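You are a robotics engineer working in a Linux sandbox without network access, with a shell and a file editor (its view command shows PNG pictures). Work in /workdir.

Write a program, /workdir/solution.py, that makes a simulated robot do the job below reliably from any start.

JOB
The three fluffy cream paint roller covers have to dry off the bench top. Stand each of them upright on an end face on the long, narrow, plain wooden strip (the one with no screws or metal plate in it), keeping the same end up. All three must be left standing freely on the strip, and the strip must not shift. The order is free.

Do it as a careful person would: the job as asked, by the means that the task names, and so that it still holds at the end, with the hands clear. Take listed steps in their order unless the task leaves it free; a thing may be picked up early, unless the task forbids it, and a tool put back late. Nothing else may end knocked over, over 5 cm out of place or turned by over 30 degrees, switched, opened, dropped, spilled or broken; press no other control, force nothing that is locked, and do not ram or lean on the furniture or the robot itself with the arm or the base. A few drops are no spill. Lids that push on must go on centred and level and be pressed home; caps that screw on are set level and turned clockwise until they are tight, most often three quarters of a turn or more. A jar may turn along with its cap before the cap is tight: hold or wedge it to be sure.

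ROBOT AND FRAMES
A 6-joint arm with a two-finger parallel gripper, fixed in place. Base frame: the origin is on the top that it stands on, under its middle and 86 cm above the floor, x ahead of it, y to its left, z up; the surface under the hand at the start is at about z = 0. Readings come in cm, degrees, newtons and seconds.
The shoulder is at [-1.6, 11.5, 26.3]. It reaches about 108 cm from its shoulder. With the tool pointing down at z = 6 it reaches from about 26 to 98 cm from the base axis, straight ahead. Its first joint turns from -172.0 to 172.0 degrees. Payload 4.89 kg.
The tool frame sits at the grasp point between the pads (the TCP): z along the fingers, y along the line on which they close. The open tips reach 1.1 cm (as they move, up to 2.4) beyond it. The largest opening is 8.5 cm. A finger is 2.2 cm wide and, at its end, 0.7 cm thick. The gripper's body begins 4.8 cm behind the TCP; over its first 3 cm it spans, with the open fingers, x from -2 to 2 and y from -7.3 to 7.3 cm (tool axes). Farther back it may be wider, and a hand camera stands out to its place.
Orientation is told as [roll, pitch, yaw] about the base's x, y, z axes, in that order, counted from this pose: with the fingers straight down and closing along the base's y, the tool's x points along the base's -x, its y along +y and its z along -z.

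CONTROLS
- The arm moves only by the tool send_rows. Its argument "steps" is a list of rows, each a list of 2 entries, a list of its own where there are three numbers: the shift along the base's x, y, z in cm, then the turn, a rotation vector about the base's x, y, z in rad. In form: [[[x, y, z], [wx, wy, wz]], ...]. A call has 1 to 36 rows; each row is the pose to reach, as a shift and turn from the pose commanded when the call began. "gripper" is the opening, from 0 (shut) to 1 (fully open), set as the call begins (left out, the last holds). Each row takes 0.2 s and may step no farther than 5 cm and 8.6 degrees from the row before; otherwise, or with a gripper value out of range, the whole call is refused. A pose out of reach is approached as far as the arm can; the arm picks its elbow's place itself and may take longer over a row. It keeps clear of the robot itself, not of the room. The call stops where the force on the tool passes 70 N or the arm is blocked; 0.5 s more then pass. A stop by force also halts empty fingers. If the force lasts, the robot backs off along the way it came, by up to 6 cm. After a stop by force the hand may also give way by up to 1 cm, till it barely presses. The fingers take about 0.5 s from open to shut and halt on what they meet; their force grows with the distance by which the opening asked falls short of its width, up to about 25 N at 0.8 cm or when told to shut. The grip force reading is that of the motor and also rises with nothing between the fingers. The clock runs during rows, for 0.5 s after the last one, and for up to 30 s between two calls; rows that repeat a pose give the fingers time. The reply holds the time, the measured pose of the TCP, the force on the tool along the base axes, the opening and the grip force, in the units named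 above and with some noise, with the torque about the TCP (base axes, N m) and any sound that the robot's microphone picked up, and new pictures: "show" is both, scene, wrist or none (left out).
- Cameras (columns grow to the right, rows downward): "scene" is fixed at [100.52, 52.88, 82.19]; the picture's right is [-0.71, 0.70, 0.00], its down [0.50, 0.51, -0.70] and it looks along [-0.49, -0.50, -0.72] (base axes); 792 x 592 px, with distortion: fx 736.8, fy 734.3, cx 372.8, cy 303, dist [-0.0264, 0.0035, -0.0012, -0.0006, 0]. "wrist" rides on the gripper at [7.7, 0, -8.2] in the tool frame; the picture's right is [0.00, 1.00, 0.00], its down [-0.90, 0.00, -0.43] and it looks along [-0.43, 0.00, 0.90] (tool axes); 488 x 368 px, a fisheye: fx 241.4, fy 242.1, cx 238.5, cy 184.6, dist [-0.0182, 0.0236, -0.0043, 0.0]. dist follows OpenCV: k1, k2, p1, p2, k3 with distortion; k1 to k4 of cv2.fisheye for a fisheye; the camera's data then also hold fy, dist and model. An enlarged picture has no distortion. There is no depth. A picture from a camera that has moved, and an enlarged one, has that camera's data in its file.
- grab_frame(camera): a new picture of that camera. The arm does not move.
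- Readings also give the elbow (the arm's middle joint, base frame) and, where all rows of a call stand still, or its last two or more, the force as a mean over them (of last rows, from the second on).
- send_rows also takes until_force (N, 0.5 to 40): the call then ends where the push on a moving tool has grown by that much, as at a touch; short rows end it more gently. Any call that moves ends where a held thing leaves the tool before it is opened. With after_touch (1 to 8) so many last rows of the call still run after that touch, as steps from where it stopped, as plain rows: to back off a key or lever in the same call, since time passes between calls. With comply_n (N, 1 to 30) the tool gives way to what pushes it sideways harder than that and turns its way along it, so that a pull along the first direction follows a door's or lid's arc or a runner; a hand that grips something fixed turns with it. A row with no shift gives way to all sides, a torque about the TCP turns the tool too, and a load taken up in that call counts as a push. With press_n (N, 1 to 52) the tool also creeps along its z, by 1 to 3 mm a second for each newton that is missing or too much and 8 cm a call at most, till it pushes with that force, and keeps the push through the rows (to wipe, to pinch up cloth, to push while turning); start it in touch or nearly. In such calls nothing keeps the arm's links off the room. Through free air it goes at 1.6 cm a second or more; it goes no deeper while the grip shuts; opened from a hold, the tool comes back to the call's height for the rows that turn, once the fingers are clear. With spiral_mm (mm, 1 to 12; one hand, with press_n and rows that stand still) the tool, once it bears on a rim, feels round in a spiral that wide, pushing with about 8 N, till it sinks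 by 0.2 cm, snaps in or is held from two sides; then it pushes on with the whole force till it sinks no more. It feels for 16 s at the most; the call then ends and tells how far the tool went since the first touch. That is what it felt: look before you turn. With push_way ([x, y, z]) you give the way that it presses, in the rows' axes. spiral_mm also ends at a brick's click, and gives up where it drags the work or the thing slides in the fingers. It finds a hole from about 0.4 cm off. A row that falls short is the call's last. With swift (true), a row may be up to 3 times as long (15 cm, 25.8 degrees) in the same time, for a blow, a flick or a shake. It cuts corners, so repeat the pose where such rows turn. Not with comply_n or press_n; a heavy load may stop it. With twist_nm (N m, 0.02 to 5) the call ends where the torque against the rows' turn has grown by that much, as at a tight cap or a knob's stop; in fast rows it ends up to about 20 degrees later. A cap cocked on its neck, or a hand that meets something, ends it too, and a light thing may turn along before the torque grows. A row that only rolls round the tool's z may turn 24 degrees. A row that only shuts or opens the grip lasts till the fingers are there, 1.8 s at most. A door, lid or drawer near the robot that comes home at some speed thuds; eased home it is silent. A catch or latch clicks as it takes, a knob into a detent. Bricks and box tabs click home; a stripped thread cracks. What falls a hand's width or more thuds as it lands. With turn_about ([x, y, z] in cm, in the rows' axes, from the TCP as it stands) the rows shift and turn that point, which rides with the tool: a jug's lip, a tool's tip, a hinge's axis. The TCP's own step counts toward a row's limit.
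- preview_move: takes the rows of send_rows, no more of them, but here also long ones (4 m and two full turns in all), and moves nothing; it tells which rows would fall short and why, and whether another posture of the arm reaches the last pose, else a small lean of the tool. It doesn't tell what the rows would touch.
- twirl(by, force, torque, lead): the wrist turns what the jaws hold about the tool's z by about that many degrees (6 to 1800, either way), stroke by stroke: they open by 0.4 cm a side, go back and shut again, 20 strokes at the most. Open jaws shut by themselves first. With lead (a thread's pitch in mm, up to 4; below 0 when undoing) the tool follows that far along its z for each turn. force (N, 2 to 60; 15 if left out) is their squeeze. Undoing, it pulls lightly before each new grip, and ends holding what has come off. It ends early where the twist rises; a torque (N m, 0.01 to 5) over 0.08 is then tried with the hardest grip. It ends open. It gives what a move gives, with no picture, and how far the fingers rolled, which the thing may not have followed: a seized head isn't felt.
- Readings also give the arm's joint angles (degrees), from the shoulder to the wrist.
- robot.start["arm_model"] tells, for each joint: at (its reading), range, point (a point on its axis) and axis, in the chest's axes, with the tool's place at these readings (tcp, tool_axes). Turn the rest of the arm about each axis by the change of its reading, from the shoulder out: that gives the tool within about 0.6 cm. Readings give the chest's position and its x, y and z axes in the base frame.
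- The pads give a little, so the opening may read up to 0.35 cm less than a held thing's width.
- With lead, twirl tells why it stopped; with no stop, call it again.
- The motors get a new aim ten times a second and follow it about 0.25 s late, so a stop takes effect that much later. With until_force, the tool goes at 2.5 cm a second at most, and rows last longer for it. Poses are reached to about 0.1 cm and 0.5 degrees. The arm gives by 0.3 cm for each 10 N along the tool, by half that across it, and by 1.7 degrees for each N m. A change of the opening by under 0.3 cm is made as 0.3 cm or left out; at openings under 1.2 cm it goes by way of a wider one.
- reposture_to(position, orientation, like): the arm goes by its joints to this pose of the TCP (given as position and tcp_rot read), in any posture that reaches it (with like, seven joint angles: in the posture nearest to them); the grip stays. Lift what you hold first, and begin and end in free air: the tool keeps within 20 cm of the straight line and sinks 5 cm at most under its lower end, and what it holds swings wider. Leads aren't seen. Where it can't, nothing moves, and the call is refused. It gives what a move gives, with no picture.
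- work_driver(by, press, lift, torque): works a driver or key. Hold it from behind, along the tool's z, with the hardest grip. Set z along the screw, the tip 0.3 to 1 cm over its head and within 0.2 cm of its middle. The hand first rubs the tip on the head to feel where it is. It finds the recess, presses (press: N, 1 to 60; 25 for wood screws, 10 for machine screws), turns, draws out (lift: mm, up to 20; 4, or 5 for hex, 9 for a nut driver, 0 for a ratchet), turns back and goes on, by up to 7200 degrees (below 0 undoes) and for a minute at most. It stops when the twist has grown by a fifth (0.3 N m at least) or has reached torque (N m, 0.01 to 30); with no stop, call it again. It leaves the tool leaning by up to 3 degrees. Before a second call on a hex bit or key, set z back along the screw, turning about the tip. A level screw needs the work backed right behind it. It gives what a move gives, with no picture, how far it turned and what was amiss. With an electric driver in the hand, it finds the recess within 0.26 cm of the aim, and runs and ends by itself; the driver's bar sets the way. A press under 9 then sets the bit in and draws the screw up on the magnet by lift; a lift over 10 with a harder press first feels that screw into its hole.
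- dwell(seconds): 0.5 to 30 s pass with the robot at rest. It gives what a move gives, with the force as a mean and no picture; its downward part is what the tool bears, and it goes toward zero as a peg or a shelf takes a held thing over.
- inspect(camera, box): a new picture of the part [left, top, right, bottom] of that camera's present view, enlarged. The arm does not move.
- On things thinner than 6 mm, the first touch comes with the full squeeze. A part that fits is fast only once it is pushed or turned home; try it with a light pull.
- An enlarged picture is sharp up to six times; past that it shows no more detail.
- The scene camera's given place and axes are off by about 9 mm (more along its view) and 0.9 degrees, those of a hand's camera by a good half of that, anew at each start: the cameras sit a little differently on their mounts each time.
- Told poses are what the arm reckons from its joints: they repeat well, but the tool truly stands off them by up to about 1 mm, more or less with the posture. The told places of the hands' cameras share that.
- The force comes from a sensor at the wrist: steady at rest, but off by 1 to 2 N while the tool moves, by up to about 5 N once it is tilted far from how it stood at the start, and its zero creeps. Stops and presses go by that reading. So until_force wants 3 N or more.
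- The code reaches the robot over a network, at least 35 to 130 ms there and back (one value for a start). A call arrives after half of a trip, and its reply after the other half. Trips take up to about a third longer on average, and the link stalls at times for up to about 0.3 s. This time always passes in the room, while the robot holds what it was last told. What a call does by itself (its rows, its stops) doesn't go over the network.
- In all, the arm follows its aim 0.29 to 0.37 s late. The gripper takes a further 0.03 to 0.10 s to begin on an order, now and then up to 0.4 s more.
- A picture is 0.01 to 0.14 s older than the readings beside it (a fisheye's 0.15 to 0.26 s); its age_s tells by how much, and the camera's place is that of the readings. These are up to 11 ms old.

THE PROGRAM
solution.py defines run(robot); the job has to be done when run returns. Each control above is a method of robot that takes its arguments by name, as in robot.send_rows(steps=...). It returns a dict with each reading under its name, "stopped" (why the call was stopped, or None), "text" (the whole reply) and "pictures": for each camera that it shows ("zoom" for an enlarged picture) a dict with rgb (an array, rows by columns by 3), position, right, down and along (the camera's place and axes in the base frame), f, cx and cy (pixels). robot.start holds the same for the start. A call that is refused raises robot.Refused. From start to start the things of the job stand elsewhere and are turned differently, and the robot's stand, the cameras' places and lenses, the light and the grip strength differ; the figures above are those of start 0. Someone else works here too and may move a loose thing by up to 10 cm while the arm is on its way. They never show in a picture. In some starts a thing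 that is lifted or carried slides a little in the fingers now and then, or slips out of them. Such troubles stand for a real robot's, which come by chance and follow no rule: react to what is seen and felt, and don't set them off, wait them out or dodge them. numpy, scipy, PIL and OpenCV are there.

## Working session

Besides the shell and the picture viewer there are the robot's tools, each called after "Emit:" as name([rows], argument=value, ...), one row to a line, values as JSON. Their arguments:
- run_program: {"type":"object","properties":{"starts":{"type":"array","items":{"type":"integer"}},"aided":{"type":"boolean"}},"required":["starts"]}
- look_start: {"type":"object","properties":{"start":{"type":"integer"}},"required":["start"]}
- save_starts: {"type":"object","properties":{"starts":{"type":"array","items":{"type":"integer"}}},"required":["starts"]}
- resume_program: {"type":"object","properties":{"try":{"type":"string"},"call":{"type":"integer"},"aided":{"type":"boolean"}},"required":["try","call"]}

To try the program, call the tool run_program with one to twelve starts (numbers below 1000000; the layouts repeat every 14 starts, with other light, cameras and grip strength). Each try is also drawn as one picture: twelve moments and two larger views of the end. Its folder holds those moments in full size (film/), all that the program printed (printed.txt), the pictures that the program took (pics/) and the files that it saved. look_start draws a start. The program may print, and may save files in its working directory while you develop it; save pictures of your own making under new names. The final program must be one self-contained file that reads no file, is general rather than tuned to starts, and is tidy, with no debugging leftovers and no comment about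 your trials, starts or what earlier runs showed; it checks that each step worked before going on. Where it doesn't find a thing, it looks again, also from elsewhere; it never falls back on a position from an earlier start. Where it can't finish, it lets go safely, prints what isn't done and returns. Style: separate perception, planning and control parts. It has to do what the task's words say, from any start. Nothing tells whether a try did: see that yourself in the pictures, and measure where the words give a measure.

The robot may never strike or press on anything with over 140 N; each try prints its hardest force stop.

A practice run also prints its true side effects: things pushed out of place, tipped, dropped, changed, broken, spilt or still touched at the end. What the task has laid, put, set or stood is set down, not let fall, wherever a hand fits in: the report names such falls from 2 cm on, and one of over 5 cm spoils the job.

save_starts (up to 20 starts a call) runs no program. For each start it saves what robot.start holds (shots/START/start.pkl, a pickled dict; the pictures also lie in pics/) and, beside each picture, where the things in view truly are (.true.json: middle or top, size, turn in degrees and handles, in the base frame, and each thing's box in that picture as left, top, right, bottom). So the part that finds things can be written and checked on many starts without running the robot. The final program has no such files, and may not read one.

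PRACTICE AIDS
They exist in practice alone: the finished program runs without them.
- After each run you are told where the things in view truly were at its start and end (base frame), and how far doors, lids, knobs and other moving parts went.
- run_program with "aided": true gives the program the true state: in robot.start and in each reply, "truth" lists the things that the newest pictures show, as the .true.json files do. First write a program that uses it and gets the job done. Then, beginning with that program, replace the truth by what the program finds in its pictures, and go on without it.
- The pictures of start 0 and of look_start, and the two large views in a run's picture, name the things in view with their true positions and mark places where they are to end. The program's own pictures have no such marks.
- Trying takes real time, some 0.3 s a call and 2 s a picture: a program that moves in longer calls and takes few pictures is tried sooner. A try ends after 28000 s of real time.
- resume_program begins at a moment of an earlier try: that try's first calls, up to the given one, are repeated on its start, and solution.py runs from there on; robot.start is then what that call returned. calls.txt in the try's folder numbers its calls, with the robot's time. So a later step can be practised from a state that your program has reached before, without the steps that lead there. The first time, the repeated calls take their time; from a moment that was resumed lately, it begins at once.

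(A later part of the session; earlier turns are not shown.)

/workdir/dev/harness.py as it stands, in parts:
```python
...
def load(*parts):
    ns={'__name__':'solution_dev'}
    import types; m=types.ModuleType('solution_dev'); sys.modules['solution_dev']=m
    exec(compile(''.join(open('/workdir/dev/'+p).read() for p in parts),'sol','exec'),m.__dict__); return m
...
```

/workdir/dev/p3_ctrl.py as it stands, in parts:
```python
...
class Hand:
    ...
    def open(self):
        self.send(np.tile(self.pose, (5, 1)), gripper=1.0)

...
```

View /workdir/runs/020_start53651/film.png

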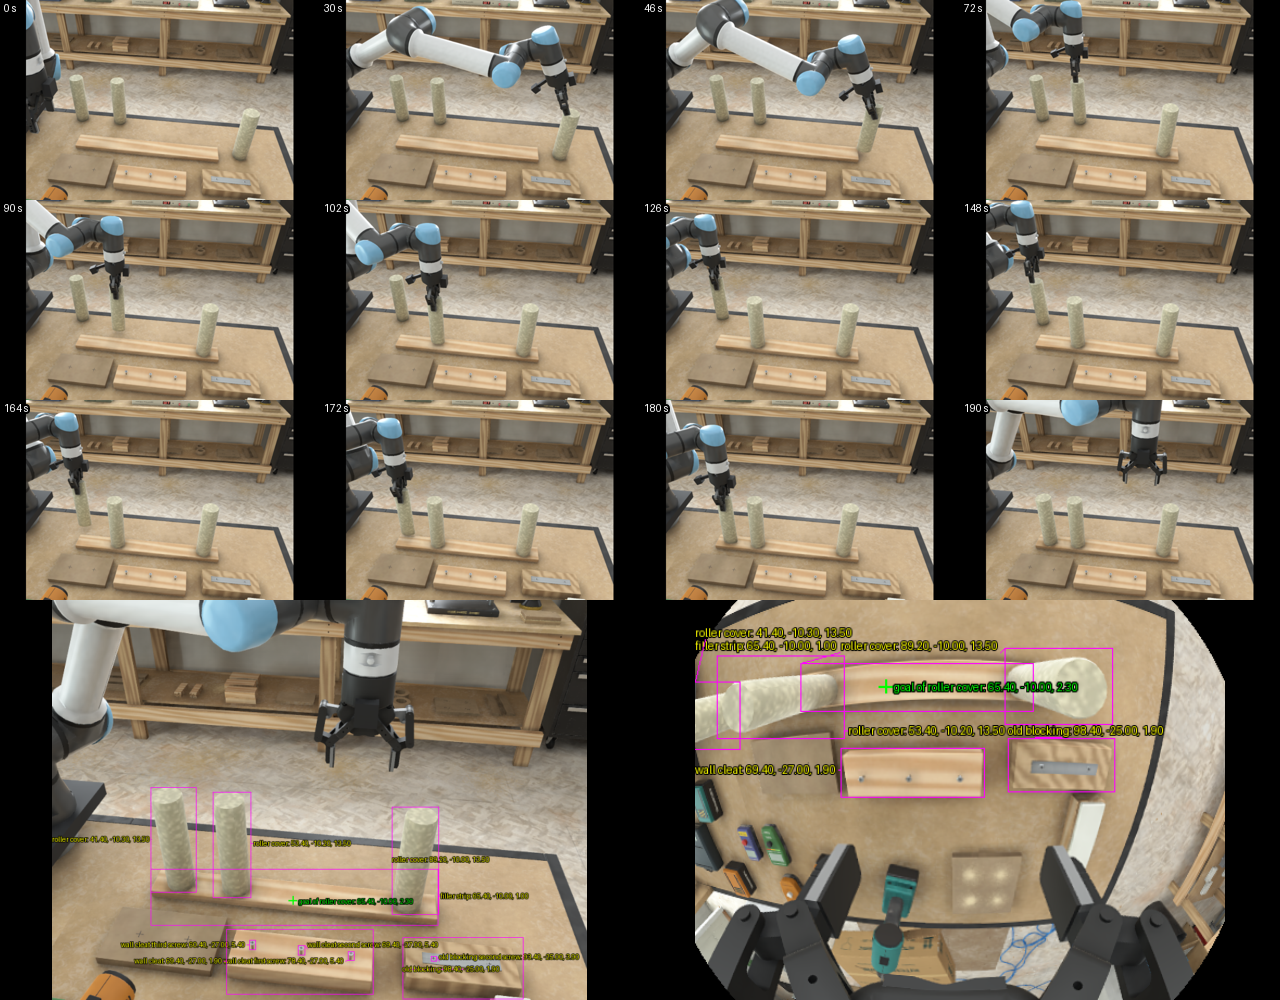

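```bash
cd /workdir/runs && ls 020_start53651/pics | head -6; cat 020_start53651/pics/$(ls 020_start53651/pics | grep wrist.json | head -1) | head -c 700; echo; python - <<'EOF'
import glob,json,numpy as np,os
for d in sorted(glob.glob('013_*')+glob.glob('020_*')+glob.glob('021_*')):
    fs=sorted(f for f in glob.glob(d+'/pics/*wrist.json'))
    P=np.array([json.load(open(f))['position'] for f in fs])
    # a grip: two successive pictures from almost the same place, then a lift
    g=[i for i in range(1,len(P)-1) if np.linalg.norm(P[i]-P[i-1])<1.0 and 2<P[i+1][2]-P[i][2]<4 and np.hypot(*(P[i+1]-P[i])[:2])<1.5]
    print(d,len(fs),'grips',len(g),[os.path.basename(fs[i])[:3] for i in g])
EOF
```

```text
000_scene.json
000_scene.png
000_wrist.json
000_wrist.png
001_scene.json
001_scene.png
{"position": [33.78, -37.8, 45.51], "right": [-0.0027, 1.0, 0.0004], "down": [0.9035, 0.0023, 0.4286], "along": [0.4286, 0.0016, -0.9035], "f": 241.4, "cx": 238.5, "cy": 184.6, "fy": 242.1, "dist": [-0.0182, 0.0236, -0.0043, 0.0], "model": "fisheye", "age_s": 0.203}
013_start1001 50 grips 3 ['009', '030', '046']
013_start1002 51 grips 3 ['009', '031', '047']
013_start1003 56 grips 3 ['009', '027', '046']
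013_start1004 46 grips 3 ['009', '026', '041']
013_start1005 58 grips 3 ['009', '032', '051']
013_start1006 54 grips 3 ['009', '027', '045']
013_start1007 50 grips 3 ['009', '028', '046']
013_start1008 48 grips 3 ['009', '026', '043']
013_start1009 56 grips 4 ['009', '022', '038', '054']
013_start1010 61 grips 4 ['009', '029', '041', '058']
013_start1011 58 grips 4 ['009', '026', '037', '054']
013_start1012 50 grips 3 ['009', '028', '044']
020_start109236 52 grips 3 ['008', '029', '045']
020_start120353 56 grips 3 ['008', '025', '043']
020_start131470 46 grips 3 ['008', '024', '038']
020_start142587 57 grips 3 ['008', '030', '047']
020_start20300 48 grips 3 ['008', '024', '040']
020_start31417 49 grips 3 ['008', '026', '041']
020_start42534 52 grips 3 ['008', '026', '044']
020_start53651 59 grips 4 ['008', '024', '042', '052']
020_start64768 50 grips 3 ['008', '026', '041']
020_start75885 53 grips 3 ['008', '028', '045']
020_start87002 49 grips 3 ['008', '025', '042']
020_start98119 50 grips 3 ['008', '028', '043']
021_start153704 53 grips 3 ['008', '025', '041']
021_start164821 50 grips 3 ['008', '026', '043']
021_start280012 55 grips 3 ['008', '026', '043']
021_start350013 51 grips 3 ['008', '026', '043']
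021_start420005 52 grips 3 ['008', '027', '044']
021_start490008 52 grips 3 ['008', '030', '045']
021_start560009 56 grips 3 ['008', '025', '043']
021_start630011 65 grips 4 ['008', '030', '042', '057']
021_start700003 57 grips 4 ['008', '024', '036', '050']
021_start770001 49 grips 3 ['008', '026', '041']
021_start840007 50 grips 3 ['008', '028', '043']
021_start910010 47 grips 3 ['008', '024', '039']
```

```bash
cd /workdir/runs && python - <<'EOF'
import glob,json,os,numpy as np
from PIL import Image, ImageDraw
rows=[('020_start53651',42,52),('021_start630011',30,42),('021_start700003',24,36)]
W=Image.new('RGB',(6*244,3*2*184))
for r,(d,a,b) in enumerate(rows):
    fs=[f for f in sorted(glob.glob(d+'/pics/*wrist.png')) if a<=int(os.path.basename(f)[:3])<b][:6]
    for c,f in enumerate(fs):
        for k,name in enumerate(('wrist','scene')):
            im=Image.open(f.replace('wrist',name)).convert('RGB').resize((244,184)); ImageDraw.Draw(im).text((3,3),d[9:]+' '+os.path.basename(f)[:3]+' z%.1f'%json.load(open(f[:-3]+'json'))['position'][2],fill='red')
            W.paste(im,(c*244,(2*r+k)*184))
W.save('/workdir/m_regrip.png')
EOF
cmp /workdir/solution.py /workdir/dev/final_v2.py && cmp /workdir/solution.py 021_start910010/solution.py && echo same
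```

```text
same
```

View /workdir/m_regrip.png

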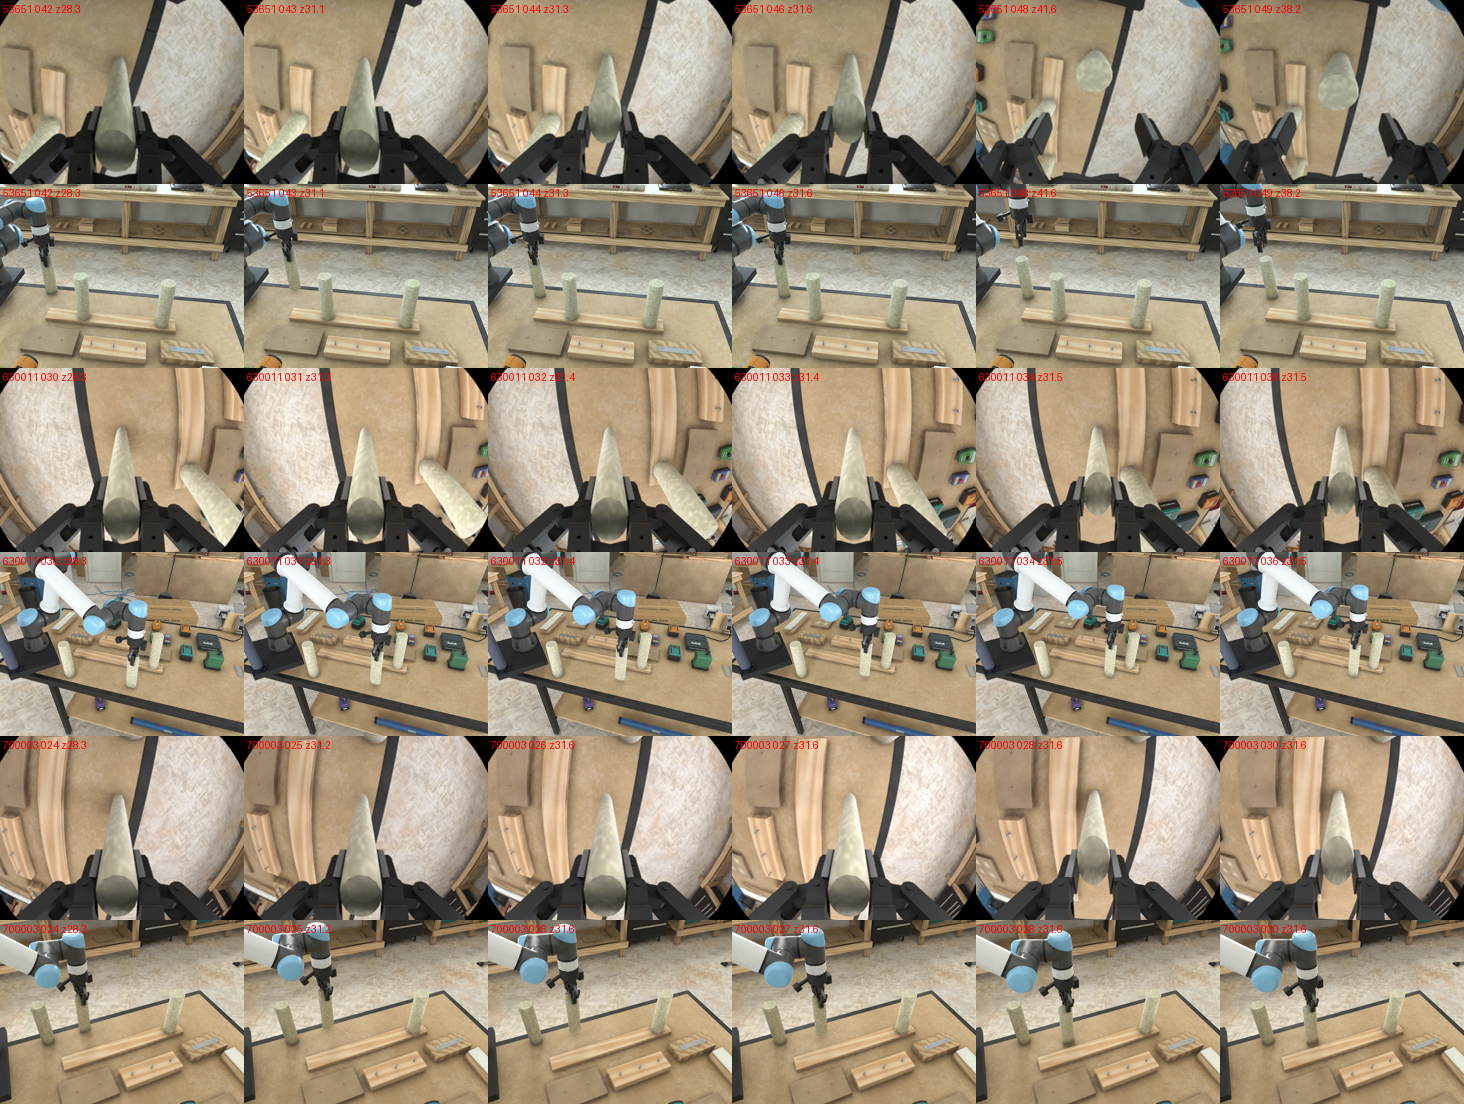

